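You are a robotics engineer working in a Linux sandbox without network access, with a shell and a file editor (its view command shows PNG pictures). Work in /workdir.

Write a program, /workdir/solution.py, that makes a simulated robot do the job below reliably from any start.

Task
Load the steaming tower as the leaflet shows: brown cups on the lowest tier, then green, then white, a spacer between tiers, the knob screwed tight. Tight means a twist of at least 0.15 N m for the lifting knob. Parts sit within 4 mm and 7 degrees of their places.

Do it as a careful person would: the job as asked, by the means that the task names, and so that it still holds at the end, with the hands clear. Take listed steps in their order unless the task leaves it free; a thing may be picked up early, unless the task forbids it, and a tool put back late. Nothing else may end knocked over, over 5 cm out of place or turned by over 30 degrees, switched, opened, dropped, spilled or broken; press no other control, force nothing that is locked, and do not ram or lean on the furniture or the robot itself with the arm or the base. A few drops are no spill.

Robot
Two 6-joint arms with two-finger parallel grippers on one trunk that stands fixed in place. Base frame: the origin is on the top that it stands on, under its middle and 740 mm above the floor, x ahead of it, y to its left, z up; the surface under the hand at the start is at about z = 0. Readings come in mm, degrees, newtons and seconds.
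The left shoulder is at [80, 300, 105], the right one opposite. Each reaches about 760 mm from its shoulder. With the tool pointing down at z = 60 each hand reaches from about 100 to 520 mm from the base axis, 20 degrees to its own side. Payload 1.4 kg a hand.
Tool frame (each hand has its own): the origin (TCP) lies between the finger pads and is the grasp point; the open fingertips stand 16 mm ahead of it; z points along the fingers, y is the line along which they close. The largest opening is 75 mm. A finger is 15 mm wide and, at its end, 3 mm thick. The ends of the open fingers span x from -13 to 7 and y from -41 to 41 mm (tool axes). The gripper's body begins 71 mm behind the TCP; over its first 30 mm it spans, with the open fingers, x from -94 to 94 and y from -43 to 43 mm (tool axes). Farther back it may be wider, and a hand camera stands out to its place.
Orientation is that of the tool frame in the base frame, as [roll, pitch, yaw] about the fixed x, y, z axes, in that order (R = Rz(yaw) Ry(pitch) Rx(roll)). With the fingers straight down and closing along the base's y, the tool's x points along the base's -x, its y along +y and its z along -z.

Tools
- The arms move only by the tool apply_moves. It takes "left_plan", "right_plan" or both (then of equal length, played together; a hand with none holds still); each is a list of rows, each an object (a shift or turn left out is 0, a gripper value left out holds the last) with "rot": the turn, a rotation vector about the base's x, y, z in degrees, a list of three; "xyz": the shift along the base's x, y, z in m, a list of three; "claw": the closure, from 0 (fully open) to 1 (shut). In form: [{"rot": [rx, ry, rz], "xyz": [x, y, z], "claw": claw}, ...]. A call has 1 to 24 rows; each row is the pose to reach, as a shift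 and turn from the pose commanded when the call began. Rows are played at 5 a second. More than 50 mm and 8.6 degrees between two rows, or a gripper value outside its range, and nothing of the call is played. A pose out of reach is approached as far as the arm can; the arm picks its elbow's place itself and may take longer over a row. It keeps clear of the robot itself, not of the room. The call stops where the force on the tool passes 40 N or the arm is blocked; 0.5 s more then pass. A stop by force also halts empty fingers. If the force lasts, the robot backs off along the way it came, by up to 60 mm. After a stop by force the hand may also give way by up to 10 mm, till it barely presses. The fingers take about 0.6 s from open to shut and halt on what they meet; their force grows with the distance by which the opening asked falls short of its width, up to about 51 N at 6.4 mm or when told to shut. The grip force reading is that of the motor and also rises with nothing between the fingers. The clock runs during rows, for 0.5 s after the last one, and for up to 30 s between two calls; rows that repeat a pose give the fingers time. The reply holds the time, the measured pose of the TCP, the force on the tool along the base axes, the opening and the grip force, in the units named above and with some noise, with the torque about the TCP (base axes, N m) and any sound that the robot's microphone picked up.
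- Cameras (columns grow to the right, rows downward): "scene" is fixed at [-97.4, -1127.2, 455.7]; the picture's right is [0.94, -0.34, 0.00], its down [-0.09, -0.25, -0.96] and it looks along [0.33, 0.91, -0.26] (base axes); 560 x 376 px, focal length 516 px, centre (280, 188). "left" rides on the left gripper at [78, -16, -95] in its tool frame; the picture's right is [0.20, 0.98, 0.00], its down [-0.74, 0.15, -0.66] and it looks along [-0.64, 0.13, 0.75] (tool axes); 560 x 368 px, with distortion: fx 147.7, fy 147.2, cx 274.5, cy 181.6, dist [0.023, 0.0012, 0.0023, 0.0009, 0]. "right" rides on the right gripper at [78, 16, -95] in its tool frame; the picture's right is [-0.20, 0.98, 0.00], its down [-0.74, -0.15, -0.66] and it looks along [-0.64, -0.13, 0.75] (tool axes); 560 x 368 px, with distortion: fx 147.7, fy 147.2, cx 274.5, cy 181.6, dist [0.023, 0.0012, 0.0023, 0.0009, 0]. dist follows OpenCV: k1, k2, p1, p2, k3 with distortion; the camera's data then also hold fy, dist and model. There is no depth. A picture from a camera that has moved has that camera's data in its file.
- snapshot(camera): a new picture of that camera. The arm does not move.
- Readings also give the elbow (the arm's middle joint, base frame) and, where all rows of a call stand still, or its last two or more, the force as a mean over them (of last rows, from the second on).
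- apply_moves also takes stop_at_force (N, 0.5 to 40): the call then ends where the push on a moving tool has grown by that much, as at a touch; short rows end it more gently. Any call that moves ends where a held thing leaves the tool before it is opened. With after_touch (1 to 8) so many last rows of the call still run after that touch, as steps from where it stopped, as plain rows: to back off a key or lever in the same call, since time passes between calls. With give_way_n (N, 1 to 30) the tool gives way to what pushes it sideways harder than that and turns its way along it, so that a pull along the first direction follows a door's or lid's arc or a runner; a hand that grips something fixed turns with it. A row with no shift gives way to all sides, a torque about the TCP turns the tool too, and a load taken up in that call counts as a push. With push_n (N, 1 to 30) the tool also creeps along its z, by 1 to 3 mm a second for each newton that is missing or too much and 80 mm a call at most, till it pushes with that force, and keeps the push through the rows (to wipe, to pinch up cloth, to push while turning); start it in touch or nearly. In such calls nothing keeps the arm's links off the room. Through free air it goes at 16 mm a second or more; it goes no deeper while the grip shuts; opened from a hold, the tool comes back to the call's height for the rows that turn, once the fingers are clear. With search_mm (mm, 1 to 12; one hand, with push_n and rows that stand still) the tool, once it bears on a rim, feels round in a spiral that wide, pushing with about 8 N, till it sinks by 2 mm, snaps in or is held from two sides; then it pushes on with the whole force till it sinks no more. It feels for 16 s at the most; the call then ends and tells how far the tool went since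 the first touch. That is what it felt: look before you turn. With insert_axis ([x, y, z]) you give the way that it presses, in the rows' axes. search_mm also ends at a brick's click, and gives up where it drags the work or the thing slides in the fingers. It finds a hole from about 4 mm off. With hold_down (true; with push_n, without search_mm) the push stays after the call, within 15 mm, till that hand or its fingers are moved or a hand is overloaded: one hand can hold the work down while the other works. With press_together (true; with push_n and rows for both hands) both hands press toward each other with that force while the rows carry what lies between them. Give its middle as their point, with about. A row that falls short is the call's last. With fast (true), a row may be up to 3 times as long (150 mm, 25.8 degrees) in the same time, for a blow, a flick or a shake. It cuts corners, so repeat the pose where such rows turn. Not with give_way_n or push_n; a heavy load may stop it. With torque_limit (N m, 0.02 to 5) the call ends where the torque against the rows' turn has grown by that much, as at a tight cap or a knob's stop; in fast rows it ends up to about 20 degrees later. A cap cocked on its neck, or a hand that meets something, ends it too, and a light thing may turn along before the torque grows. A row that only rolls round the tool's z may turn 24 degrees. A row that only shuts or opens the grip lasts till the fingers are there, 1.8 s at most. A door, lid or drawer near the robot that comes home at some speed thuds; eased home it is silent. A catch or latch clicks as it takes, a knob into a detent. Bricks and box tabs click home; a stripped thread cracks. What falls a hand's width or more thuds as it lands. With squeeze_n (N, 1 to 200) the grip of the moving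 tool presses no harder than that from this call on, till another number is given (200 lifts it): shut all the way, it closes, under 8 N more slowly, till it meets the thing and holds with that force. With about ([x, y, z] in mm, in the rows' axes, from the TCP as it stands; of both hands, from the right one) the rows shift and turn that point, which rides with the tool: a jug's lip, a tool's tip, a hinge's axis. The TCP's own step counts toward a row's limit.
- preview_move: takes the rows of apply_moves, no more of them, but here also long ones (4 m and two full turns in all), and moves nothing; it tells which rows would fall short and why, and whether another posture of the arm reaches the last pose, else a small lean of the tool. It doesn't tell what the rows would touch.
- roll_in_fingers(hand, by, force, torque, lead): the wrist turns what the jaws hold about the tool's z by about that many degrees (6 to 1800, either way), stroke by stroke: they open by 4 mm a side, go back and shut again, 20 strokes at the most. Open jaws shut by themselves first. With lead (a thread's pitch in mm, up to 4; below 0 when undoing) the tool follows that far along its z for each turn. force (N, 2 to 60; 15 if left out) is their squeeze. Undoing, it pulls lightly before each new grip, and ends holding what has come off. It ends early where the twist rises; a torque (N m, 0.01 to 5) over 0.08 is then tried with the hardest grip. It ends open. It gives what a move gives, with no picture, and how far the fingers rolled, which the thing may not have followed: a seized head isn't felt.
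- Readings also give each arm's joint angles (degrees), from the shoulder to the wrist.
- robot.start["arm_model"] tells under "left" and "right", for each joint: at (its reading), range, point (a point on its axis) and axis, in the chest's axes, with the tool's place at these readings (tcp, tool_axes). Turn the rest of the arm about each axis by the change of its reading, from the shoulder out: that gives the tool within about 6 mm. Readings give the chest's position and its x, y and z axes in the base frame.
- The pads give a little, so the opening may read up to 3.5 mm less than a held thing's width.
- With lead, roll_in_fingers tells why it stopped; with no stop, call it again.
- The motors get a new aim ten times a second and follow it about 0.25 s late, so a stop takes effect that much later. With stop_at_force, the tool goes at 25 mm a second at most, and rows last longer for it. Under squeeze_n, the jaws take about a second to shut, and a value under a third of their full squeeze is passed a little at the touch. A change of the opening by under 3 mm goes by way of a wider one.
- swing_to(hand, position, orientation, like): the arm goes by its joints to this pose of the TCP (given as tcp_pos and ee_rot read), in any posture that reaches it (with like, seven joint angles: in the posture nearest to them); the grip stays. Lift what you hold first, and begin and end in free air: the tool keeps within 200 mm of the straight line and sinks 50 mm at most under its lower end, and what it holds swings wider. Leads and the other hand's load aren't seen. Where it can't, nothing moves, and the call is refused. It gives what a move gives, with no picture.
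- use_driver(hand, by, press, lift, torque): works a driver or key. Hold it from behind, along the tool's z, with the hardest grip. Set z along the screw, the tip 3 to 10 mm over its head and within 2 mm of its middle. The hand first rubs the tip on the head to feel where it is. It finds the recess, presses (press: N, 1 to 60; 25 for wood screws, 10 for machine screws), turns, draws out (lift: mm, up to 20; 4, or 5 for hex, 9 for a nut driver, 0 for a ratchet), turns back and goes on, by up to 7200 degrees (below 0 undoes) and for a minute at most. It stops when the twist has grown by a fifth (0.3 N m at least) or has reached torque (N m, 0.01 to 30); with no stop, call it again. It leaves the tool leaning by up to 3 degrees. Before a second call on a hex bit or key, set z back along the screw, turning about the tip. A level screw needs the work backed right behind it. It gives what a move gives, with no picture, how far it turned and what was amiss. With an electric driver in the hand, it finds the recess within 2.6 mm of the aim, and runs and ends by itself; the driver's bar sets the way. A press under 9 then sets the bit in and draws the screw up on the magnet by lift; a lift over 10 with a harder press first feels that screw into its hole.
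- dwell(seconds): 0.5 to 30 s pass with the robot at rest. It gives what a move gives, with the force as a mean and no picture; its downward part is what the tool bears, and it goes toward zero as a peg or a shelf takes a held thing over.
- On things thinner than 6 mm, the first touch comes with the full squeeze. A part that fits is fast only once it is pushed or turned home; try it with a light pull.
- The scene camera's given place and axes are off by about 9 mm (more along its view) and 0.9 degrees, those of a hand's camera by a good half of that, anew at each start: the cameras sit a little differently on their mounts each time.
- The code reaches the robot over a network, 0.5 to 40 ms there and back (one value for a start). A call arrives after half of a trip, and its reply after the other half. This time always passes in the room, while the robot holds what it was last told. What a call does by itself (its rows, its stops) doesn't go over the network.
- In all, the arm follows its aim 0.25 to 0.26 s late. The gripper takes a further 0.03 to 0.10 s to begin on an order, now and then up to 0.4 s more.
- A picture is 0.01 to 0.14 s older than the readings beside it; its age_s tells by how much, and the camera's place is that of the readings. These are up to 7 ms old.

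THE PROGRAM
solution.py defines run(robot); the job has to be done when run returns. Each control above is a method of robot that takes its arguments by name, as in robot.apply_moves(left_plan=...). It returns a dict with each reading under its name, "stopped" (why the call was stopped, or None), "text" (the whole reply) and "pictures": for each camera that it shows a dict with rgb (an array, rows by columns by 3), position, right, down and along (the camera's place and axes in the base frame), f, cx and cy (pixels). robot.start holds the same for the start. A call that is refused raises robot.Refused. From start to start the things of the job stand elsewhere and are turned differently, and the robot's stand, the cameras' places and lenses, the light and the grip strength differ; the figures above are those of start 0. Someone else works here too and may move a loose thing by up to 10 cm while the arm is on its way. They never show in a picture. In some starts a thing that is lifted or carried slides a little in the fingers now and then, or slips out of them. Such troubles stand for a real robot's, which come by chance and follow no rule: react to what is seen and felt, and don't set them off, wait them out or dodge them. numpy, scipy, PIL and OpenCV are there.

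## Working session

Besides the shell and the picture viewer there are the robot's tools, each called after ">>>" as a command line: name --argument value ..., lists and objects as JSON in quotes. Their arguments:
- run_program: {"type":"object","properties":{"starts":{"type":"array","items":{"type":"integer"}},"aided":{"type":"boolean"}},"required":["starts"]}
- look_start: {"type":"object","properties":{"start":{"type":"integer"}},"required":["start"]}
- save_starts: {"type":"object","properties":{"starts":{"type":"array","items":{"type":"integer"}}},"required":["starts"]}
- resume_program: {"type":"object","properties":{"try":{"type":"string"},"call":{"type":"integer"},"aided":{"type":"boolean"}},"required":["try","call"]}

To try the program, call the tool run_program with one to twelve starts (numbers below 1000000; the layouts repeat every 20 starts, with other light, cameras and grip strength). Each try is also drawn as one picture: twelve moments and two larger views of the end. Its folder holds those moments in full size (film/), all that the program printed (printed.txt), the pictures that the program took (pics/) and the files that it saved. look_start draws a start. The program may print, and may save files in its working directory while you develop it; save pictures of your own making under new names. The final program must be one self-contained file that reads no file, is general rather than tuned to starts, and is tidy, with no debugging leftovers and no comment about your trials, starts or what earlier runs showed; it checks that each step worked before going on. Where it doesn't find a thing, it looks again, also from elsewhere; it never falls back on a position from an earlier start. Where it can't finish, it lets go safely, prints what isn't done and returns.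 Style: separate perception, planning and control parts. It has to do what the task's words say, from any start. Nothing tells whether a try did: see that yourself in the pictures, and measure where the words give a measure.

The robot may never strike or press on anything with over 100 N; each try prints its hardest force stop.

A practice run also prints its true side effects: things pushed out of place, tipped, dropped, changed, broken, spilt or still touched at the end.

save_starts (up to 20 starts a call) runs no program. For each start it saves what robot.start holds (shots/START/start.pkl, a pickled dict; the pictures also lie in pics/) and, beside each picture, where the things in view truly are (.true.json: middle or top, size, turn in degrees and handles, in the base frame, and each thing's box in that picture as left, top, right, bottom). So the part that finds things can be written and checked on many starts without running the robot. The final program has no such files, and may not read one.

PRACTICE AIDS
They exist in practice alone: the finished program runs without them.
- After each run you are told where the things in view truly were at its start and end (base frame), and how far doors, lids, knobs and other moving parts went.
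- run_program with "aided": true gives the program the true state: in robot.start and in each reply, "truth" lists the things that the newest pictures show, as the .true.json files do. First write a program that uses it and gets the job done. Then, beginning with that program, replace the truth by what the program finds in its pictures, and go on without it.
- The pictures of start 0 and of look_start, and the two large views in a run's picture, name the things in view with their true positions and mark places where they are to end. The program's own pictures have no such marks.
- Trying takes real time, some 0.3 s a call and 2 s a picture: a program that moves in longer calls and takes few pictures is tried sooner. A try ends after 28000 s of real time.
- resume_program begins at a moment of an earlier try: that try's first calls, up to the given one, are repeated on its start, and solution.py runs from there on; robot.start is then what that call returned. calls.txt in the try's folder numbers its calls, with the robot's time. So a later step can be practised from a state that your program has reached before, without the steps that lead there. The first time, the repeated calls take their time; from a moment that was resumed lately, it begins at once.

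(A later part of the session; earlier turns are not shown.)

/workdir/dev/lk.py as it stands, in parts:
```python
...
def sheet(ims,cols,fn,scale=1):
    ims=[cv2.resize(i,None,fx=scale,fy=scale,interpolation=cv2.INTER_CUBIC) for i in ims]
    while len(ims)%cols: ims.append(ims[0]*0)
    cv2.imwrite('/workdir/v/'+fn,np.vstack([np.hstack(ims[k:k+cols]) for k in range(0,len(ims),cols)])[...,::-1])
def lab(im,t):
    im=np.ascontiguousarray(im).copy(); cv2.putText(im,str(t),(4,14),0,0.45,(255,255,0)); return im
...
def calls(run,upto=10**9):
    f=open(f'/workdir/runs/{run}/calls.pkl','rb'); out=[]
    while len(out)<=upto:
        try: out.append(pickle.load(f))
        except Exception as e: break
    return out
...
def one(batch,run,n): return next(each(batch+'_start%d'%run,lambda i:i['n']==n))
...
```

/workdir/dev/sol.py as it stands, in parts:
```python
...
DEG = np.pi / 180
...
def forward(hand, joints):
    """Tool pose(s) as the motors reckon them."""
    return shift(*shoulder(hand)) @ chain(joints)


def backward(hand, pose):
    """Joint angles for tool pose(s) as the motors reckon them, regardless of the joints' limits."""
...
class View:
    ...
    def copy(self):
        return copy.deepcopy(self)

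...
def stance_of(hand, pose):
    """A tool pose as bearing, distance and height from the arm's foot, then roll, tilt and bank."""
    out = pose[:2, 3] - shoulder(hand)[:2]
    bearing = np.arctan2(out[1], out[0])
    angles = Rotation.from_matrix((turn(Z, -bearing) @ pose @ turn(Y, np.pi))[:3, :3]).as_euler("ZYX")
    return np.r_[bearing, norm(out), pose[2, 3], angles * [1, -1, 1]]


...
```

>>> run_program --starts '[112,113,114,115,116,117,118,119,120,123,124,128]' --aided true

```text
start 112: the program ran to its end; ended at 1044 s after 667 calls; force stops 0; side effects: none; picture: runs/014_start112/film.png
truly, at the start (base frame, mm): tower base middle [313.0, 150.0, 66.0], turned -90.0 degrees; bean cake cup middle [335.0, -167.0, 13.0], turned 145.0 degrees; bean cake cup middle [137.0, 94.0, 13.0], turned -90.0 degrees; bean cake cup middle [499.0, -80.0, 13.0], turned 20.0 degrees; bean cake cup middle [417.0, -82.0, 13.0], turned -121.0 degrees; tier spacer middle [218.0, 260.0, 13.0], turned -109.0 degrees; cup tier middle [437.0, 352.0, 9.0], turned -80.0 degrees; pandan cake cup middle [132.0, -166.0, 13.0], turned 3.0 degrees; pandan cake cup middle [499.0, 3.0, 13.0], turned -27.0 degrees; pandan cake cup middle [335.0, -80.0, 13.0], turned 98.0 degrees; pandan cake cup middle [503.0, -170.0, 13.0], turned -21.0 degrees; tier spacer middle [304.0, 311.0, 13.0], turned -65.0 degrees; cup tier middle [287.0, 513.0, 9.0], turned -98.0 degrees; shrimp cake cup middle [422.0, -184.0, 13.0], turned -88.0 degrees; shrimp cake cup middle [315.0, 7.0, 13.0], turned 44.0 degrees; shrimp cake cup middle [186.0, 15.0, 13.0], turned -12.0 degrees
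truly, at the end (base frame, mm): tower base middle [356.0, 211.0, 66.0], turned -77.0 degrees; bean cake cup middle [345.0, 259.0, 20.0], turned -55.0 degrees; bean cake cup middle [308.0, 199.0, 20.0], turned -5.0 degrees; bean cake cup middle [367.0, 163.0, 20.0], turned -24.0 degrees; cup tier middle [355.0, 212.0, 68.0], turned -77.0 degrees; pandan cake cup middle [345.0, 260.0, 63.0], turned -171.0 degrees; pandan cake cup middle [308.0, 200.0, 63.0], turned 29.0 degrees; pandan cake cup middle [367.0, 164.0, 63.0], turned 51.0 degrees; cup tier middle [356.0, 212.0, 111.0], turned -167.0 degrees; shrimp cake cup middle [406.0, 223.0, 106.0], turned 7.0 degrees; shrimp cake cup middle [367.0, 164.0, 106.0], turned 72.0 degrees; shrimp cake cup middle [308.0, 200.0, 106.0], turned 31.0 degrees; shrimp cake cup middle [346.0, 260.0, 106.0], turned -42.0 degrees; lifting knob middle [450.0, 140.0, 14.0], turned -79.0 degrees; long slat middle [343.0, -430.0, 17.0], turned -1.0 degrees; long slat middle [347.0, -382.0, 17.0], turned 0.0 degrees
knob: the knob is not where it was
knob: the knob is not where it was
knob: the knob is not where it was
knob: the knob is not where it was
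Not done: knob

start 113: the program ran to its end; ended at 1025 s after 643 calls; force stops 0; side effects: none; picture: runs/014_start113/film.png
truly, at the start (base frame, mm): tower base middle [238.0, 43.0, 66.0], turned 3.0 degrees; bean cake cup middle [335.0, -267.0, 13.0], turned 145.0 degrees; bean cake cup middle [253.0, -86.0, 13.0], turned -88.0 degrees; bean cake cup middle [507.0, -181.0, 13.0], turned 5.0 degrees; bean cake cup middle [417.0, -182.0, 13.0], turned -121.0 degrees; tier spacer middle [314.0, 172.0, 13.0], turned -111.0 degrees; cup tier middle [439.0, 235.0, 9.0], turned -81.0 degrees; pandan cake cup middle [180.0, -275.0, 13.0], turned 41.0 degrees; pandan cake cup middle [469.0, -22.0, 13.0], turned 2.0 degrees; pandan cake cup middle [335.0, -180.0, 13.0], turned 98.0 degrees; pandan cake cup middle [543.0, -274.0, 13.0], turned 79.0 degrees; tier spacer middle [261.0, 180.0, 13.0], turned -34.0 degrees; cup tier middle [410.0, 453.0, 9.0], turned -74.0 degrees; shrimp cake cup middle [464.0, -267.0, 13.0], turned -84.0 degrees; shrimp cake cup middle [335.0, -97.0, 13.0], turned 51.0 degrees; shrimp cake cup middle [144.0, -144.0, 13.0], turned -73.0 degrees
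truly, at the end (base frame, mm): tower base middle [238.0, 43.0, 66.0], turned 3.0 degrees; bean cake cup middle [288.0, 46.0, 20.0], turned -167.0 degrees; bean cake cup middle [236.0, 93.0, 20.0], turned 17.0 degrees; cup tier middle [238.0, 44.0, 68.0], turned -87.0 degrees; pandan cake cup middle [240.0, -7.0, 63.0], turned 130.0 degrees; pandan cake cup middle [287.0, 47.0, 63.0], turned 177.0 degrees; pandan cake cup middle [360.0, -162.0, 21.0], turned 114.0 degrees; pandan cake cup middle [187.0, 40.0, 63.0], turned -151.0 degrees; tier spacer middle [257.0, 245.0, 10.0], turned 9.0 degrees; cup tier middle [410.0, 453.0, 9.0], turned -74.0 degrees; shrimp cake cup middle [464.0, -267.0, 13.0], turned -84.0 degrees; shrimp cake cup middle [335.0, -97.0, 13.0], turned 51.0 degrees; shrimp cake cup middle [144.0, -144.0, 13.0], turned -73.0 degrees; shrimp cake cup middle [375.0, 7.0, 13.0], turned -169.0 degrees; lifting knob middle [487.0, 86.0, 14.0], turned -98.0 degrees; long slat middle [347.0, -482.0, 17.0], turned 0.0 degrees
spacer: stopped in row 9 (left hand): the held thing left the tool; the commanded pose is now the measured one
green cup: stopped in row 7 (right hand): the held thing left the tool; the commanded pose is now the measured one
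green cup: stopped in row 7 (right hand): the held thing left the tool; the commanded pose is now the measured one
Not done: green cup

start 114: the program ran to its end; ended at 1181 s after 743 calls; force stops 0; side effects: none; picture: runs/014_start114/film.png
truly, at the start (base frame, mm): tower base middle [321.0, 43.0, 66.0], turned -89.0 degrees; bean cake cup middle [333.0, -302.0, 13.0], turned 151.0 degrees; bean cake cup middle [161.0, 22.0, 13.0], turned -104.0 degrees; bean cake cup middle [499.0, -180.0, 13.0], turned 20.0 degrees; bean cake cup middle [417.0, -182.0, 13.0], turned -121.0 degrees; tier spacer middle [235.0, 182.0, 13.0], turned -94.0 degrees; cup tier middle [438.0, 250.0, 9.0], turned -78.0 degrees; pandan cake cup middle [217.0, -280.0, 13.0], turned 36.0 degrees; pandan cake cup middle [499.0, -97.0, 13.0], turned -27.0 degrees; pandan cake cup middle [245.0, -92.0, 13.0], turned 73.0 degrees; pandan cake cup middle [628.0, -204.0, 13.0], turned 84.0 degrees; tier spacer middle [148.0, 112.0, 13.0], turned -60.0 degrees; cup tier middle [221.0, 391.0, 9.0], turned -78.0 degrees; shrimp cake cup middle [472.0, -273.0, 13.0], turned -69.0 degrees; shrimp cake cup middle [335.0, -97.0, 13.0], turned 51.0 degrees; shrimp cake cup middle [145.0, -135.0, 13.0], turned -57.0 degrees
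truly, at the end (base frame, mm): tower base middle [321.0, 43.0, 66.0], turned -89.0 degrees; cup tier middle [321.0, 43.0, 67.0], turned -89.0 degrees; pandan cake cup middle [270.0, 41.0, 63.0], turned -169.0 degrees; pandan cake cup middle [370.0, 43.0, 63.0], turned -96.0 degrees; cup tier middle [321.0, 42.0, 110.0], turned -90.0 degrees; shrimp cake cup middle [321.0, -7.0, 106.0], turned -24.0 degrees; shrimp cake cup middle [270.0, 43.0, 106.0], turned -129.0 degrees; shrimp cake cup middle [321.0, 91.0, 106.0], turned 86.0 degrees; shrimp cake cup middle [370.0, 43.0, 106.0], turned 67.0 degrees; lifting knob middle [321.0, 43.0, 133.0], turned -114.0 degrees; long slat middle [347.0, -482.0, 17.0], turned 0.0 degrees; long slat middle [351.0, -434.0, 17.0], turned 1.0 degrees; long slat middle [343.0, -530.0, 17.0], turned -1.0 degrees; end slat middle [333.0, -380.0, 15.0], turned 0.0 degrees; mould board middle [333.0, -700.0, 13.0], turned -90.0 degrees; folded orange t-shirt middle [266.0, 805.0, 31.0], turned -89.0 degrees
green cup: the seat is out of reach with this grasp

start 115: the program crashed; ended at 593 s after 362 calls; force stops 0; side effects: none; picture: runs/014_start115/film.png
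truly, at the start (base frame, mm): tower base middle [313.0, -150.0, 66.0], turned -90.0 degrees; bean cake cup middle [333.0, -481.0, 13.0], turned 140.0 degrees; bean cake cup middle [138.0, -168.0, 13.0], turned -52.0 degrees; bean cake cup middle [534.0, -393.0, 13.0], turned 5.0 degrees; bean cake cup middle [417.0, -382.0, 13.0], turned -121.0 degrees; tier spacer middle [307.0, -38.0, 13.0], turned 3.0 degrees; cup tier middle [438.0, 50.0, 9.0], turned -78.0 degrees; pandan cake cup middle [146.0, -388.0, 13.0], turned -21.0 degrees; pandan cake cup middle [454.0, -210.0, 13.0], turned 2.0 degrees; pandan cake cup middle [335.0, -380.0, 13.0], turned 98.0 degrees; pandan cake cup middle [516.0, -499.0, 13.0], turned -19.0 degrees; tier spacer middle [252.0, -30.0, 13.0], turned -123.0 degrees; cup tier middle [341.0, 219.0, 9.0], turned -127.0 degrees; shrimp cake cup middle [435.0, -478.0, 13.0], turned -82.0 degrees; shrimp cake cup middle [281.0, -292.0, 13.0], turned 40.0 degrees; shrimp cake cup middle [234.0, -397.0, 13.0], turned -30.0 degrees
truly, at the end (base frame, mm): tower base middle [316.0, -150.0, 66.0], turned -91.0 degrees; bean cake cup middle [316.0, -99.0, 20.0], turned -145.0 degrees; bean cake cup middle [265.0, -151.0, 20.0], turned -116.0 degrees; tier spacer middle [316.0, -150.0, 89.0], turned -59.0 degrees; cup tier middle [316.0, -150.0, 68.0], turned -90.0 degrees; pandan cake cup middle [265.0, -151.0, 63.0], turned 68.0 degrees; pandan cake cup middle [315.0, -101.0, 63.0], turned 114.0 degrees; pandan cake cup middle [364.0, -150.0, 63.0], turned 144.0 degrees; pandan cake cup middle [315.0, -200.0, 63.0], turned -132.0 degrees; cup tier middle [316.0, -150.0, 111.0], turned 180.0 degrees; shrimp cake cup middle [435.0, -478.0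, 13.0], turned -82.0 degrees; shrimp cake cup middle [281.0, -292.0, 13.0], turned 40.0 degrees; shrimp cake cup middle [234.0, -397.0, 13.0], turned -30.0 degrees; shrimp cake cup middle [455.0, -288.0, 13.0], turned -169.0 degrees; lifting knob middle [486.0, -84.0, 14.0], turned -106.0 degrees; end slat middle [333.0, -580.0, 15.0], turned 0.0 degrees
spacer: the spacer is not where it was
white cup: no clear way was found
white cup: no clear way was found
white cup: no clear way was found
white cup: no clear way was found
white cup: no clear way was found
white cup: no clear way was found
Not done: white cup
crash: Hitch('no clear way was found')

start 116: the program ran to its end; ended at 1054 s after 685 calls; force stops 0; side effects: none; picture: runs/014_start116/film.png
truly, at the start (base frame, mm): tower base middle [308.0, -47.0, 66.0], turned -89.0 degrees; bean cake cup middle [335.0, -367.0, 13.0], turned 145.0 degrees; bean cake cup middle [173.0, -138.0, 13.0], turned -62.0 degrees; bean cake cup middle [507.0, -287.0, 13.0], turned -7.0 degrees; bean cake cup middle [417.0, -282.0, 13.0], turned -121.0 degrees; tier spacer middle [135.0, -67.0, 13.0], turned -122.0 degrees; cup tier middle [438.0, 150.0, 9.0], turned -78.0 degrees; pandan cake cup middle [162.0, -305.0, 13.0], turned -27.0 degrees; pandan cake cup middle [499.0, -197.0, 13.0], turned -27.0 degrees; pandan cake cup middle [335.0, -280.0, 13.0], turned 98.0 degrees; pandan cake cup middle [519.0, -399.0, 13.0], turned 77.0 degrees; tier spacer middle [249.0, 65.0, 13.0], turned -121.0 degrees; cup tier middle [262.0, 314.0, 9.0], turned -105.0 degrees; shrimp cake cup middle [423.0, -383.0, 13.0], turned -62.0 degrees; shrimp cake cup middle [325.0, -180.0, 13.0], turned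 27.0 degrees; shrimp cake cup middle [250.0, -287.0, 13.0], turned -44.0 degrees
truly, at the end (base frame, mm): tower base middle [308.0, -47.0, 66.0], turned -89.0 degrees; bean cake cup middle [258.0, -48.0, 20.0], turned 6.0 degrees; bean cake cup middle [308.0, 4.0, 20.0], turned 152.0 degrees; cup tier middle [308.0, -47.0, 67.0], turned -88.0 degrees; pandan cake cup middle [309.0, -98.0, 63.0], turned 87.0 degrees; pandan cake cup middle [357.0, -46.0, 63.0], turned -116.0 degrees; pandan cake cup middle [306.0, 2.0, 63.0], turned 143.0 degrees; pandan cake cup middle [257.0, -50.0, 63.0], turned -131.0 degrees; cup tier middle [308.0, -47.0, 110.0], turned -90.0 degrees; shrimp cake cup middle [358.0, -46.0, 106.0], turned 88.0 degrees; shrimp cake cup middle [307.0, 3.0, 106.0], turned -160.0 degrees; shrimp cake cup middle [309.0, -97.0, 106.0], turned -6.0 degrees; shrimp cake cup middle [258.0, -48.0, 106.0], turned -130.0 degrees; lifting knob middle [308.0, -47.0, 133.0], turned 15.0 degrees; end slat middle [333.0, -480.0, 15.0], turned 0.0 degrees; long slat middle [351.0, -534.0, 17.0], turned 1.0 degrees

start 117: the program ran to its end; ended at 1086 s after 727 calls; force stops 0; side effects: none; picture: runs/014_start117/film.png
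truly, at the start (base frame, mm): tower base middle [313.0, -50.0, 66.0], turned -90.0 degrees; bean cake cup middle [335.0, -367.0, 13.0], turned 145.0 degrees; bean cake cup middle [156.0, -84.0, 13.0], turned -57.0 degrees; bean cake cup middle [499.0, -280.0, 13.0], turned 20.0 degrees; bean cake cup middle [417.0, -282.0, 13.0], turned -121.0 degrees; cup tier middle [438.0, 150.0, 9.0], turned -78.0 degrees; pandan cake cup middle [242.0, -408.0, 13.0], turned 0.0 degrees; pandan cake cup middle [493.0, -183.0, 13.0], turned -162.0 degrees; pandan cake cup middle [335.0, -280.0, 13.0], turned 98.0 degrees; pandan cake cup middle [584.0, -306.0, 13.0], turned 66.0 degrees; tier spacer middle [198.0, 117.0, 13.0], turned -100.0 degrees; cup tier middle [252.0, 263.0, 9.0], turned -73.0 degrees; shrimp cake cup middle [481.0, -391.0, 13.0], turned -91.0 degrees; shrimp cake cup middle [320.0, -186.0, 13.0], turned 52.0 degrees; shrimp cake cup middle [227.0, -203.0, 13.0], turned 81.0 degrees; shrimp cake cup middle [411.0, -180.0, 13.0], turned -173.0 degrees
truly, at the end (base frame, mm): tower base middle [313.0, -50.0, 66.0], turned -90.0 degrees; bean cake cup middle [262.0, -51.0, 20.0], turned -80.0 degrees; bean cake cup middle [312.0, -1.0, 20.0], turned -73.0 degrees; tier spacer middle [312.0, -51.0, 89.0], turned -155.0 degrees; cup tier middle [313.0, -50.0, 110.0], turned -91.0 degrees; pandan cake cup middle [313.0, -1.0, 63.0], turned 80.0 degrees; pandan cake cup middle [310.0, -100.0, 63.0], turned 9.0 degrees; pandan cake cup middle [361.0, -52.0, 63.0], turned 127.0 degrees; pandan cake cup middle [262.0, -49.0, 63.0], turned -70.0 degrees; cup tier middle [312.0, -50.0, 67.0], turned -92.0 degrees; shrimp cake cup middle [364.0, -51.0, 106.0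], turned -39.0 degrees; shrimp cake cup middle [314.0, 1.0, 106.0], turned -136.0 degrees; shrimp cake cup middle [312.0, -100.0, 106.0], turned 125.0 degrees; shrimp cake cup middle [263.0, -49.0, 106.0], turned -143.0 degrees; lifting knob middle [313.0, -50.0, 133.0], turned 174.0 degrees; end slat middle [333.0, -480.0, 15.0], turned 0.0 degrees
brown cup: the brown cup does not reach its seat

start 118: the program ran to its end; ended at 1118 s after 738 calls; force stops 0; side effects: none; picture: runs/014_start118/film.png
truly, at the start (base frame, mm): tower base middle [337.0, -54.0, 66.0], turned -93.0 degrees; bean cake cup middle [335.0, -377.0, 13.0], turned -43.0 degrees; bean cake cup middle [168.0, -175.0, 13.0], turned -76.0 degrees; bean cake cup middle [499.0, -280.0, 13.0], turned 20.0 degrees; bean cake cup middle [417.0, -282.0, 13.0], turned -121.0 degrees; tier spacer middle [142.0, -18.0, 13.0], turned -99.0 degrees; cup tier middle [402.0, 149.0, 9.0], turned -83.0 degrees; pandan cake cup middle [202.0, -398.0, 13.0], turned 15.0 degrees; pandan cake cup middle [499.0, -197.0, 13.0], turned -27.0 degrees; pandan cake cup middle [335.0, -277.0, 13.0], turned 93.0 degrees; pandan cake cup middle [605.0, -330.0, 13.0], turned 92.0 degrees; tier spacer middle [144.0, 96.0, 13.0], turned 55.0 degrees; cup tier middle [219.0, 350.0, 9.0], turned 179.0 degrees; shrimp cake cup middle [463.0, -379.0, 13.0], turned -42.0 degrees; shrimp cake cup middle [299.0, -193.0, 13.0], turned 59.0 degrees; shrimp cake cup middle [205.0, -263.0, 13.0], turned -71.0 degrees
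truly, at the end (base frame, mm): tower base middle [337.0, -55.0, 66.0], turned -93.0 degrees; bean cake cup middle [287.0, -52.0, 20.0], turned 3.0 degrees; bean cake cup middle [341.0, -4.0, 20.0], turned 91.0 degrees; cup tier middle [336.0, -55.0, 110.0], turned -4.0 degrees; pandan cake cup middle [286.0, -50.0, 63.0], turned 74.0 degrees; pandan cake cup middle [340.0, -5.0, 63.0], turned -1.0 degrees; cup tier middle [336.0, -54.0, 67.0], turned -94.0 degrees; shrimp cake cup middle [287.0, -51.0, 106.0], turned 14.0 degrees; shrimp cake cup middle [386.0, -59.0, 106.0], turned 47.0 degrees; shrimp cake cup middle [333.0, -103.0, 106.0], turned -22.0 degrees; shrimp cake cup middle [341.0, -5.0, 106.0], turned 127.0 degrees; lifting knob middle [337.0, -55.0, 133.0], turned -135.0 degrees; end slat middle [333.0, -480.0, 15.0], turned 0.0 degrees; long slat middle [351.0, -534.0, 17.0], turned 1.0 degrees; long slat middle [347.0, -582.0, 17.0], turned 0.0 degrees; long slat middle [343.0, -630.0, 17.0], turned -1.0 degrees
spacer: the fingers missed the spacer
spacer: the spacer is not where it was
spacer: the spacer is not where it was

start 119: the program crashed; ended at 340 s after 229 calls; force stops 0; side effects: none; picture: runs/014_start119/film.png
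truly, at the start (base frame, mm): tower base middle [228.0, -56.0, 66.0], turned 89.0 degrees; bean cake cup middle [335.0, -367.0, 13.0], turned 145.0 degrees; bean cake cup middle [208.0, -189.0, 13.0], turned -101.0 degrees; bean cake cup middle [524.0, -286.0, 13.0], turned 12.0 degrees; bean cake cup middle [417.0, -282.0, 13.0], turned -121.0 degrees; tier spacer middle [274.0, 67.0, 13.0], turned -52.0 degrees; cup tier middle [432.0, 141.0, 9.0], turned -84.0 degrees; pandan cake cup middle [156.0, -287.0, 13.0], turned -19.0 degrees; pandan cake cup middle [499.0, -197.0, 13.0], turned -27.0 degrees; pandan cake cup middle [335.0, -280.0, 13.0], turned 98.0 degrees; pandan cake cup middle [540.0, -385.0, 13.0], turned 78.0 degrees; tier spacer middle [178.0, 86.0, 13.0], turned -56.0 degrees; cup tier middle [274.0, 311.0, 9.0], turned -105.0 degrees; shrimp cake cup middle [456.0, -365.0, 13.0], turned -89.0 degrees; shrimp cake cup middle [335.0, -197.0, 13.0], turned 51.0 degrees; shrimp cake cup middle [248.0, -284.0, 13.0], turned -45.0 degrees
truly, at the end (base frame, mm): tower base middle [228.0, -56.0, 66.0], turned 89.0 degrees; bean cake cup middle [179.0, -55.0, 20.0], turned -89.0 degrees; bean cake cup middle [227.0, -104.0, 20.0], turned -180.0 degrees; bean cake cup middle [229.0, -6.0, 20.0], turned -41.0 degrees; bean cake cup middle [277.0, -57.0, 20.0], turned -77.0 degrees; tier spacer middle [274.0, 67.0, 13.0], turned -52.0 degrees; cup tier middle [228.0, -56.0, 68.0], turned -91.0 degrees; pandan cake cup middle [156.0, -287.0, 13.0], turned -19.0 degrees; pandan cake cup middle [499.0, -197.0, 13.0], turned -27.0 degrees; pandan cake cup middle [277.0, -58.0, 61.0], turned 157.0 degrees; pandan cake cup middle [540.0, -385.0,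 13.0], turned 78.0 degrees; cup tier middle [274.0, 311.0, 9.0], turned -105.0 degrees; shrimp cake cup middle [456.0, -365.0, 13.0], turned -89.0 degrees; shrimp cake cup middle [335.0, -197.0, 13.0], turned 51.0 degrees; shrimp cake cup middle [248.0, -284.0, 13.0], turned -45.0 degrees; shrimp cake cup middle [382.0, -116.0, 13.0], turned 179.0 degrees
brown cup: the brown cup is not where it was
crash: Refused('it found no way there; nothing moved')

start 120: the program ran to its end; ended at 1093 s after 700 calls; force stops 0; side effects: none; picture: runs/014_start120/film.png
truly, at the start (base frame, mm): tower base middle [234.0, 51.0, 66.0], turned 90.0 degrees; bean cake cup middle [333.0, -291.0, 13.0], turned 136.0 degrees; bean cake cup middle [212.0, -85.0, 13.0], turned -82.0 degrees; bean cake cup middle [499.0, -180.0, 13.0], turned 20.0 degrees; bean cake cup middle [417.0, -182.0, 13.0], turned -121.0 degrees; tier spacer middle [351.0, 104.0, 13.0], turned -79.0 degrees; cup tier middle [428.0, 238.0, 9.0], turned -79.0 degrees; pandan cake cup middle [175.0, -285.0, 13.0], turned 3.0 degrees; pandan cake cup middle [497.0, -88.0, 13.0], turned 9.0 degrees; pandan cake cup middle [335.0, -180.0, 13.0], turned 98.0 degrees; pandan cake cup middle [578.0, -240.0, 13.0], turned 85.0 degrees; tier spacer middle [236.0, 261.0, 13.0], turned -76.0 degrees; cup tier middle [207.0, 411.0, 9.0], turned 1.0 degrees; shrimp cake cup middle [450.0, -306.0, 13.0], turned -63.0 degrees; shrimp cake cup middle [375.0, -14.0, 13.0], turned 58.0 degrees; shrimp cake cup middle [195.0, -178.0, 13.0], turned -4.0 degrees
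truly, at the end (base frame, mm): tower base middle [234.0, 51.0, 66.0], turned 90.0 degrees; cup tier middle [234.0, 51.0, 67.0], turned -89.0 degrees; pandan cake cup middle [234.0, 1.0, 63.0], turned 94.0 degrees; cup tier middle [233.0, 51.0, 110.0], turned -91.0 degrees; shrimp cake cup middle [284.0, 50.0, 106.0], turned -116.0 degrees; shrimp cake cup middle [234.0, 100.0, 106.0], turned -25.0 degrees; shrimp cake cup middle [233.0, 2.0, 106.0], turned 10.0 degrees; shrimp cake cup middle [183.0, 52.0, 106.0], turned -116.0 degrees; lifting knob middle [234.0, 51.0, 133.0], turned -168.0 degrees; long slat middle [347.0, -482.0, 17.0], turned 0.0 degrees; long slat middle [351.0, -434.0, 17.0], turned 1.0 degrees; long slat middle [343.0, -530.0, 17.0], turned -1.0 degrees; end slat middle [333.0, -380.0, 15.0], turned 0.0 degrees; mould board middle [333.0, -700.0, 13.0], turned -90.0 degrees; folded orange t-shirt middle [266.0, 805.0, 31.0], turned -89.0 degrees; folded orange t-shirt middle [258.0, 797.0, 10.0], turned -91.0 degrees
brown cup: the seat is out of reach with this grasp

start 123: the program ran to its end; ended at 1082 s after 721 calls; force stops 0; side effects: none; picture: runs/014_start123/film.png
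truly, at the start (base frame, mm): tower base middle [322.0, -53.0, 66.0], turned -89.0 degrees; bean cake cup middle [335.0, -367.0, 13.0], turned 145.0 degrees; bean cake cup middle [190.0, -188.0, 13.0], turned -107.0 degrees; bean cake cup middle [499.0, -280.0, 13.0], turned 20.0 degrees; bean cake cup middle [417.0, -282.0, 13.0], turned -121.0 degrees; tier spacer middle [216.0, 72.0, 13.0], turned -56.0 degrees; cup tier middle [408.0, 151.0, 9.0], turned -73.0 degrees; pandan cake cup middle [149.0, -346.0, 13.0], turned -9.0 degrees; pandan cake cup middle [499.0, -197.0, 13.0], turned -27.0 degrees; pandan cake cup middle [335.0, -280.0, 13.0], turned 98.0 degrees; pandan cake cup middle [532.0, -390.0, 13.0], turned 44.0 degrees; cup tier middle [293.0, 367.0, 9.0], turned 2.0 degrees; shrimp cake cup middle [424.0, -400.0, 13.0], turned -98.0 degrees; shrimp cake cup middle [335.0, -197.0, 13.0], turned 51.0 degrees; shrimp cake cup middle [245.0, -304.0, 13.0], turned -44.0 degrees; shrimp cake cup middle [417.0, -195.0, 13.0], turned -168.0 degrees
truly, at the end (base frame, mm): tower base middle [321.0, -54.0, 66.0], turned -91.0 degrees; bean cake cup middle [270.0, -53.0, 20.0], turned 41.0 degrees; cup tier middle [321.0, -54.0, 110.0], turned -2.0 degrees; pandan cake cup middle [271.0, -52.0, 63.0], turned 69.0 degrees; pandan cake cup middle [322.0, -5.0, 63.0], turned 142.0 degrees; pandan cake cup middle [370.0, -54.0, 63.0], turned 140.0 degrees; cup tier middle [321.0, -54.0, 67.0], turned -91.0 degrees; shrimp cake cup middle [320.0, -104.0, 106.0], turned -41.0 degrees; shrimp cake cup middle [371.0, -57.0, 106.0], turned 19.0 degrees; shrimp cake cup middle [323.0, -5.0, 106.0], turned -83.0 degrees; shrimp cake cup middle [271.0, -51.0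, 106.0], turned -132.0 degrees; lifting knob middle [321.0, -54.0, 133.0], turned -138.0 degrees; end slat middle [333.0, -480.0, 15.0], turned 0.0 degrees; long slat middle [351.0, -534.0, 17.0], turned 1.0 degrees; long slat middle [347.0, -582.0, 17.0], turned 0.0 degrees; long slat middle [343.0, -630.0, 17.0], turned -1.0 degrees
brown cup: the seat is out of reach with this grasp

start 124: the program ran to its end; ended at 1036 s after 680 calls; force stops 0; side effects: none; picture: runs/014_start124/film.png
truly, at the start (base frame, mm): tower base middle [331.0, -53.0, 66.0], turned -93.0 degrees; bean cake cup middle [335.0, -367.0, 13.0], turned 145.0 degrees; bean cake cup middle [143.0, -109.0, 13.0], turned -54.0 degrees; bean cake cup middle [508.0, -284.0, 13.0], turned 7.0 degrees; bean cake cup middle [423.0, -283.0, 13.0], turned -113.0 degrees; tier spacer middle [206.0, 73.0, 13.0], turned -64.0 degrees; cup tier middle [380.0, 152.0, 9.0], turned -101.0 degrees; pandan cake cup middle [166.0, -354.0, 13.0], turned -8.0 degrees; pandan cake cup middle [499.0, -197.0, 13.0], turned -27.0 degrees; pandan cake cup middle [338.0, -280.0, 13.0], turned 99.0 degrees; pandan cake cup middle [588.0, -354.0, 13.0], turned 84.0 degrees; tier spacer middle [138.0, 98.0, 13.0], turned -103.0 degrees; cup tier middle [299.0, 384.0, 9.0], turned -139.0 degrees; shrimp cake cup middle [484.0, -383.0, 13.0], turned -89.0 degrees; shrimp cake cup middle [296.0, -194.0, 13.0], turned 60.0 degrees; shrimp cake cup middle [201.0, -200.0, 13.0], turned -66.0 degrees
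truly, at the end (base frame, mm): tower base middle [331.0, -52.0, 66.0], turned -93.0 degrees; bean cake cup middle [329.0, -102.0, 20.0], turned 119.0 degrees; bean cake cup middle [333.0, -3.0, 20.0], turned -70.0 degrees; tier spacer middle [331.0, -52.0, 89.0], turned -91.0 degrees; cup tier middle [331.0, -52.0, 67.0], turned -94.0 degrees; pandan cake cup middle [280.0, -49.0, 63.0], turned 71.0 degrees; pandan cake cup middle [334.0, -3.0, 63.0], turned -23.0 degrees; pandan cake cup middle [327.0, -103.0, 63.0], turned 155.0 degrees; cup tier middle [331.0, -52.0, 110.0], turned 176.0 degrees; shrimp cake cup middle [382.0, -56.0, 106.0], turned -49.0 degrees; shrimp cake cup middle [334.0, -2.0, 106.0], turned -94.0 degrees; shrimp cake cup middle [328.0, -102.0, 106.0], turned -70.0 degrees; shrimp cake cup middle [282.0, -47.0, 106.0], turned -156.0 degrees; lifting knob middle [331.0, -52.0, 133.0], turned 170.0 degrees; end slat middle [333.0, -480.0, 15.0], turned 0.0 degrees; long slat middle [351.0, -534.0, 17.0], turned 1.0 degrees

start 128: the program ran to its end; ended at 1095 s after 707 calls; force stops 0; side effects: none; picture: runs/014_start128/film.png
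truly, at the start (base frame, mm): tower base middle [284.0, 146.0, 66.0], turned -90.0 degrees; bean cake cup middle [334.0, -173.0, 13.0], turned 146.0 degrees; bean cake cup middle [201.0, 11.0, 13.0], turned -97.0 degrees; bean cake cup middle [525.0, -90.0, 13.0], turned 7.0 degrees; bean cake cup middle [417.0, -82.0, 13.0], turned -121.0 degrees; tier spacer middle [288.0, 316.0, 13.0], turned -100.0 degrees; cup tier middle [443.0, 342.0, 9.0], turned -85.0 degrees; pandan cake cup middle [235.0, -167.0, 13.0], turned -1.0 degrees; pandan cake cup middle [500.0, -7.0, 13.0], turned -12.0 degrees; pandan cake cup middle [335.0, -80.0, 13.0], turned 98.0 degrees; pandan cake cup middle [566.0, -195.0, 13.0], turned 150.0 degrees; tier spacer middle [154.0, 206.0, 13.0], turned 165.0 degrees; cup tier middle [193.0, 510.0, 9.0], turned -79.0 degrees; shrimp cake cup middle [459.0, -164.0, 13.0], turned -100.0 degrees; shrimp cake cup middle [335.0, 3.0, 13.0], turned 51.0 degrees; shrimp cake cup middle [218.0, -81.0, 13.0], turned -48.0 degrees
truly, at the end (base frame, mm): tower base middle [283.0, 148.0, 66.0], turned -97.0 degrees; bean cake cup middle [277.0, 99.0, 20.0], turned 63.0 degrees; cup tier middle [283.0, 148.0, 67.0], turned -97.0 degrees; pandan cake cup middle [276.0, 99.0, 63.0], turned -171.0 degrees; cup tier middle [283.0, 148.0, 110.0], turned 172.0 degrees; shrimp cake cup middle [275.0, 98.0, 106.0], turned -100.0 degrees; shrimp cake cup middle [234.0, 156.0, 106.0], turned 35.0 degrees; shrimp cake cup middle [290.0, 198.0, 106.0], turned -30.0 degrees; shrimp cake cup middle [333.0, 141.0, 106.0], turned 81.0 degrees; lifting knob middle [283.0, 148.0, 133.0], turned -89.0 degrees; long slat middle [343.0, -430.0, 17.0], turned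 -1.0 degrees; long slat middle [347.0, -382.0, 17.0], turned 0.0 degrees; mould board middle [333.0, -600.0, 13.0], turned -90.0 degrees; long slat middle [351.0, -334.0, 17.0], turned 1.0 degrees; end slat middle [333.0, -280.0, 15.0], turned 0.0 degrees; cross slat middle [328.0, -770.0, 15.0], turned 1.0 degrees
spacer: the spacer is not where it was
spacer: the spacer is not where it was
white cup: the seat is out of reach with this grasp
```

```bash
cd /workdir/runs; for s in 112 113 115 119; do echo == $s; grep -E "PLAN|HITCH|STOPPED|SEARCH|RECOVER|SOUND|tower \[" 014_start$s/log.txt | cut -c1-150 | tail -n 22; done; tail -n 32 014_start119/log.txt | cut -c1-170
```

```text
== 112
[423 663] PLAN tier left cost 5 [287.5 512.1] tilt 0 seat [ 0.  0. 86.] spot None
[449 694] PLAN white cup left cost 10 [186.4  15.7] tilt 0 seat [-50.   -0.1 100. ] spot None
[471 723] PLAN white cup left cost 11 [314.8   8.6] tilt 5 seat [  0.1 -50.  100. ] spot None
[494 750] PLAN white cup left cost 12 [403.    3.6] tilt 0 seat [ -0.1  50.  100. ] spot None
[518 787] PLAN white cup right cost 23 [ 425.8 -183. ] tilt 5 seat None spot [200. -40.]
[540 820] PLAN white cup left cost 11 [200.2 -41.2] tilt 5 seat [ 50.    0.1 100. ] spot None
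[567 860] PLAN knob left cost 20 [448.3 139.8] tilt -10 seat [  0.    0.  127.7] spot None
[570 867] HITCH in confirm the knob is not where it was
[570 867] RECOVER
[572 868] PLAN knob left cost 34 [448.3 139.8] tilt -25 seat [  0.    0.  127.7] spot None
[576 877] HITCH in confirm the knob is not where it was
[576 877] RECOVER
[578 878] PLAN knob left cost 52 [450.7 139.4] tilt -10 seat [  0.    0.  127.7] spot None
[582 887] HITCH in confirm the knob is not where it was
[582 887] RECOVER
[584 888] PLAN knob left cost inf [746.5 239. ] tilt -25 seat [  0.    0.  127.7] spot None
[584 888] SEARCH knob
[620 953] PLAN knob left cost 63 [450.2 140.2] tilt -25 seat [  0.    0.  127.7] spot None
[626 970] HITCH in confirm the knob is not where it was
[626 970] RECOVER
[628 972] PLAN knob left cost inf [749.5 238.3] tilt -25 seat [  0.    0.  127.7] spot None
[628 972] SEARCH knob
== 113
[248 384] PLAN green cup right cost 12 [ 335.4 -180. ] tilt 10 seat [50.  0. 57.] spot None
[259 401] STOPPED stopped in row 7 (right hand): the held thing left the tool; the commanded pose is now the measured one [('left_torque', [0.0, 0.04,
[260 401] HITCH in glide stopped in row 7 (right hand): the held thing left the tool; the commanded pose is now the measured one
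[260 401] RECOVER
[263 404] PLAN green cup right cost 11 [ 345.7 -183.6] tilt 0 seat [-50.   0.  57.] spot None
[274 420] STOPPED stopped in row 7 (right hand): the held thing left the tool; the commanded pose is now the measured one [('left_torque', [-0.02, 0.0
[275 421] HITCH in glide stopped in row 7 (right hand): the held thing left the tool; the commanded pose is now the measured one
[275 421] RECOVER
[278 423] PLAN green cup right cost 17 [ 545.6 -274. ] tilt 0 seat [-50.   0.  57.] spot None
[302 458] PLAN green cup right cost 18 [469.9 -21.9] tilt 0 seat [50.  0. 57.] spot None
[323 492] PLAN green cup None cost inf None False seat None spot None
[323 492] SEARCH green cup
[377 582] PLAN green cup None cost inf None False seat None spot None
[377 582] SEARCH green cup
[430 670] PLAN green cup None cost inf None False seat None spot None
[430 670] SEARCH green cup
[483 758] PLAN green cup None cost inf None False seat None spot None
[483 758] SEARCH green cup
[536 847] PLAN green cup None cost inf None False seat None spot None
[536 847] SEARCH green cup
[589 935] PLAN green cup None cost inf None False seat None spot None
[589 935] SEARCH green cup
== 115
[296 427] RECOVER
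[298 428] PLAN spacer right cost 6 [305.6 -39.5] tilt -5 seat [ 0.   0.  82.7] spot None
[322 456] PLAN tier left cost 17 [340.9 217.1] tilt 35 seat [ 0.  0. 86.] spot None
[349 493] PLAN white cup right cost 10 [ 231.1 -399.6] tilt 0 seat [  0.8  50.  100. ] spot None
[349 493] HITCH in travel no clear way was found
[349 493] RECOVER
[352 512] PLAN white cup right cost 11 [ 449.6 -293. ] tilt 5 seat [ 50.   -0.8 100. ] spot None
[352 512] HITCH in travel no clear way was found
[352 512] RECOVER
[354 529] PLAN white cup right cost 11 [ 430.  -482.7] tilt 5 seat [ 50.   -0.8 100. ] spot None
[354 529] HITCH in travel no clear way was found
[354 529] RECOVER
[356 546] PLAN white cup right cost 11 [ 231.1 -399.6] tilt 0 seat [  0.8  50.  100. ] spot None
[356 546] HITCH in travel no clear way was found
[356 546] RECOVER
[358 561] PLAN white cup right cost 11 [ 231.1 -399.6] tilt 0 seat [  0.8  50.  100. ] spot None
[358 561] HITCH in travel no clear way was found
[358 561] RECOVER
[360 577] PLAN white cup right cost 11 [ 430.  -482.7] tilt 0 seat [-50.    0.8 100. ] spot None
[360 577] HITCH in travel no clear way was found
[360 577] RECOVER
[362 593] HITCH in travel no clear way was found
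== 119
[58 83] tower [228.3 -56.3  19.3   0.    0.   -1.3] {'brown cup': 4, 'green cup': 4, 'white cup': 4, 'spacer': 2, 'tier': 2, 'knob': 1, 'base': 0}
[58 83] PLAN brown cup right cost 10 [ 418.2 -282.6] tilt 0 seat [50.  0. 14.] spot None
[78 130] PLAN brown cup right cost 11 [ 335.3 -367.9] tilt 0 seat [-50.   0.  14.] spot None
[103 166] PLAN brown cup right cost 11 [ 208.3 -189.4] tilt 0 seat [ -0. -50.  14.] spot None
[108 175] HITCH in confirm the brown cup is not where it was
[108 175] RECOVER
[110 176] PLAN brown cup right cost 12 [ 124.  -168.4] tilt 0 seat [ -0. -50.  14.] spot None
[132 202] PLAN brown cup right cost 12 [ 522.6 -285.7] tilt 0 seat [ 0. 50. 14.] spot None
[155 235] PLAN spacer right cost 10 [178.4  85.6] tilt 15 seat [ 0.   0.  39.7] spot None
[179 265] PLAN tier left cost 6 [432.6 141.3] tilt 5 seat [ 0.  0. 43.] spot None
[205 303] PLAN green cup right cost 10 [ 334.8 -280.3] tilt 0 seat [50.  0. 57.] spot None
[227 334] PLAN green cup right cost 11 [ 156.9 -287.8] tilt 0 seat [-50.   0.  57.] spot None
  File "/workdir/dev/sol.py", line 1837, in add
    self.pick(arm, move.part, move.hold)
    ~~~~~~~~~^^^^^^^^^^^^^^^^^^^^^^^^^^^
  File "/workdir/dev/wrap.py", line 25, in g
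    try: r=f(*a,**k)
           ~^^^^^^^^
  File "/workdir/dev/sol.py", line 1672, in pick
    self.travel(arm, self.overlook(arm, raised(grasp(), HOVER)))
    ~~~~~~~~~~~^^^^^^^^^^^^^^^^^^^^^^^^^^^^^^^^^^^^^^^^^^^^^^^^^
  File "/workdir/dev/wrap.py", line 25, in g
    try: r=f(*a,**k)
           ~^^^^^^^^
  File "/workdir/dev/sol.py", line 1639, in travel
    arm.follow(route[:far.max(initial=0) + 1], 0.8 if arm.load else 1.0)
    ~~~~~~~~~~^^^^^^^^^^^^^^^^^^^^^^^^^^^^^^^^^^^^^^^^^^^^^^^^^^^^^^^^^^
  File "/workdir/dev/sol.py", line 1446, in follow
    self.play([*aims, aims[-1], aims[-1]], **options)
    ~~~~~~~~~^^^^^^^^^^^^^^^^^^^^^^^^^^^^^^^^^^^^^^^^
  File "/workdir/dev/sol.py", line 1411, in play
    self.swing(self.joints + self.band(self.joints)[0])
    ~~~~~~~~~~^^^^^^^^^^^^^^^^^^^^^^^^^^^^^^^^^^^^^^^^^
  File "/workdir/dev/sol.py", line 1396, in swing
    self.read(self.robot.swing_to(hand=self.hand, position=pose[:3, 3].tolist(), orientation=angles.tolist()))
              ~~~~~~~~~~~~~~~~~~~^^^^^^^^^^^^^^^^^^^^^^^^^^^^^^^^^^^^^^^^^^^^^^^^^^^^^^^^^^^^^^^^^^^^^^^^^^^^
  File "/workdir/dev/wrap.py", line 9, in call
    r=getattr(s.r,name)(**kw); s.n+=1; s.t=r.get('time_s',s.t)
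           ~~~~~~~~~~~~^^
Refused: it found no way there; nothing moved
```

```bash
cd /workdir/dev; cat > q.py <<'E'
from lk import *
C=calls('014_start119')
for n,kw,r in C[-2:]:
    print(n,len(kw.get('right_plan',[]))); print('\n'.join(l[:400] for l in r['text'].split('\n') if not l.startswith(('left','chest'))))
l=one('014',119,227); a=l['job'].arms['right']; print(a.joints/DEG)
for n,kw,r in C[228:]:
    T0=forward('right',a.aim)
    for row in kw['right_plan']:
        T=T0.copy(); T[:3,3]+=np.array(row['xyz'])*1000; T[:3,:3]=Rotation.from_rotvec(row['rot'],degrees=True).as_matrix()@T0[:3,:3]; print(T[:3,3].round(),(backward('right',T)/DEG).round())
    a.aim=backward('right',T)
l=one('014',115,349); 
for h,a in l['job'].arms.items(): print(h,a.joints/DEG,stance_of(h,a.tool)/[DEG,1,1,DEG,DEG,DEG],a.opening)
sheet([lab(one('014',112,n)['shot'].rgb,n) for n in (570,576,582,626)],2,'lk.png')
E
python q.py; grep -c "out of reach" /workdir/runs/014*/calls.txt | head -3; sed -n '/^\[248 /,/^\[278 /p' /workdir/runs/014_start113/log.txt | cut -c1-130
```

```text
snapshot 0
taken
apply_moves 21
time_s: 340.0
right_tcp_pos: [158.3, -285.5, 79.2]
right_ee_rot: [-179.0, -0.2, 140.1]
right_wrist_force: [1.0, 0.7, 1.7]
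right_torque: [0.01, 0.04, -0.04]
right_width: 64.1
right_grasp_force: 0.0
right_joint angles: [-5.1, -31.0, 0.0, 137.5, 74.3, 90.7, 34.9]
right_elbow: [-54.9, -291.8, 332.9]
right hand out of reach, approached as far as the arm can: row 18 (row 18: the arm would meet the robot's body; short by 4.0 mm and 0.0 degrees)
right joints allow a turn about the tool's z of: [0.0, -30.0]
[48.04 20.47 82.2  76.14 -0.32 -0.76]
[280. -58. 129.] [48. 22. 78. 80. -1. -1.]
[280. -59. 156.] [47. 22. 71. 86. -1. -2.]
[277. -79. 174.] [45. 17. 73. 87. -0.  2.]
[ 281. -102.  173.] [41. 15. 77. 87.  0.  6.]
[ 287. -119.  171.] [37. 12. 80. 85.  0.  9.]
[ 287. -140.  171.] [33. 10. 83. 85.  0. 12.]
[ 285. -161.  170.] [30.  7. 87. 85.  1. 16.]
[ 281. -180.  169.] [26.  4. 90. 85.  1. 19.]
[ 277. -199.  169.] [21.  1. 93. 84.  1. 22.]
[ 269. -217.  168.] [17. -2. 96. 85.  1. 26.]
[ 257. -234.  168.] [13. -5. 99. 86.  1. 29.]
[ 249. -249.  168.] [  9.  -8. 102.  86.   1.  32.]
[ 239. -263.  167.] [  5. -11. 105.  87.   1.  35.]
[ 228. -273.  167.] [ -0. -14. 107.  87.  -0.  38.]
[ 215. -283.  148.] [ -3. -18. 114.  83.   1.  38.]
[ 190. -287.  114.] [ -4. -24. 126.  78.   1.  35.]
[ 170. -289.   86.] [ -6. -29. 135.  74.   1.  34.]
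[ 158. -290.   71.] [ -7. -32. 140.  72.   1.  33.]
[ 154. -291.   66.] [ -7. -32. 141.  71.   1.  32.]
[ 154. -291.   66.] [ -7. -32. 141.  71.   1.  32.]
[ 154. -291.   66.] [ -7. -32. 141.  71.   1.  32.]
left [-60.28  33.41  58.18  51.45   8.32  15.68] [-60.6  512.05 148.24 -14.98  34.05  -0.68] 35.9
right [-47.12  -4.27  94.47  86.03   4.43   0.48] [-49.65 216.54 185.5    0.05   2.84  -0.34] 32.8
/workdir/runs/014_start112/calls.txt:0
/workdir/runs/014_start113/calls.txt:0
/workdir/runs/014_start114/calls.txt:0
[248 384]   track 33 [ 2.1 -0.9 -2.6]
[248 384] PLACED green cup [('bean c', 1.0, 1.5, 20.0, -85.0, 0), ('pandan', -1.0, 0.5, 62.0, 127.0, 1)]
[248 384] PLAN green cup right cost 12 [ 335.4 -180. ] tilt 10 seat [50.  0. 57.] spot None
[251 390]   track 26 [-1.7 -2.1 -0.1]
[252 392]   glide z47.2 miss [ 0.2 -0.3 -0.3] [-0.8 -0.1 -0.2] F [ 0.1 -0.   1.1] w 70.2
[253 394]   glide z31.2 miss [-0.1 -1.  -0.3] [-1.1 -0.2  0. ] F [0.1 0.3 1.1] w 70.2
[254 395]   glide z31.2 miss [ 0.6 -1.7  0.6] [-0.7 -0.2  0.1] F [1.4 0.7 0.1] w 70.2
[256 396]   glide z31.2 miss [ 1.  -0.   0.6] [-0.3 -0.7  0.2] F [-0.4 -0.1  0.8] w 70.2
[257 398]   closed 51.0 10.3
[259 401] STOPPED stopped in row 7 (right hand): the held thing left the tool; the commanded pose is now the measured one [('left_
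[260 401] HITCH in glide stopped in row 7 (right hand): the held thing left the tool; the commanded pose is now the measured one
[260 401] RECOVER
[262 404]   glide z80.0 miss [ 0.8 -0.2  1.6] [ 0.5 -1.2 -0.1] F [ 1.   0.9 -0.3] w 70.2
[263 404]   track 25 [ 2.9 -0.3 -0.3]
[263 404] PLAN green cup right cost 11 [ 345.7 -183.6] tilt 0 seat [-50.   0.  57.] spot None
[265 409]   track 0 [0. 0. 0.]
[266 410]   glide z47.5 miss [ 1.1 -0.5 -0.2] [ 1.3 -0.1 -0.8] F [-0.1  0.6  1.2] w 70.2
[267 412]   glide z31.5 miss [ 0.9 -2.2 -0.2] [ 0.4 -0.1 -0.6] F [ 0.3 -0.3  1. ] w 70.2
[268 413]   glide z31.5 miss [ 0.4 -1.5 -1. ] [ 0.2 -0.1 -0.4] F [ 0.5 -0.1  0.5] w 70.2
[270 414]   glide z31.5 miss [ 1.4 -1.  -0.1] [ 0.5 -0.7 -0.4] F [ 2.2  0.1 -0.2] w 70.2
[271 415]   glide z31.5 miss [ 1.  -0.5 -0.1] [ 0.6 -0.6 -0.3] F [2.2 0.4 0.1] w 70.2
[272 418]   closed 50.9 9.3
[274 420] STOPPED stopped in row 7 (right hand): the held thing left the tool; the commanded pose is now the measured one [('left_
[275 421] HITCH in glide stopped in row 7 (right hand): the held thing left the tool; the commanded pose is now the measured one
[275 421] RECOVER
[277 423]   glide z80.0 miss [0.3 0.4 1.2] [ 0.3 -0.9  0.1] F [ 1.6  0.3 -0.3] w 70.0
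[278 423]   track 0 [0. 0. 0.]
```

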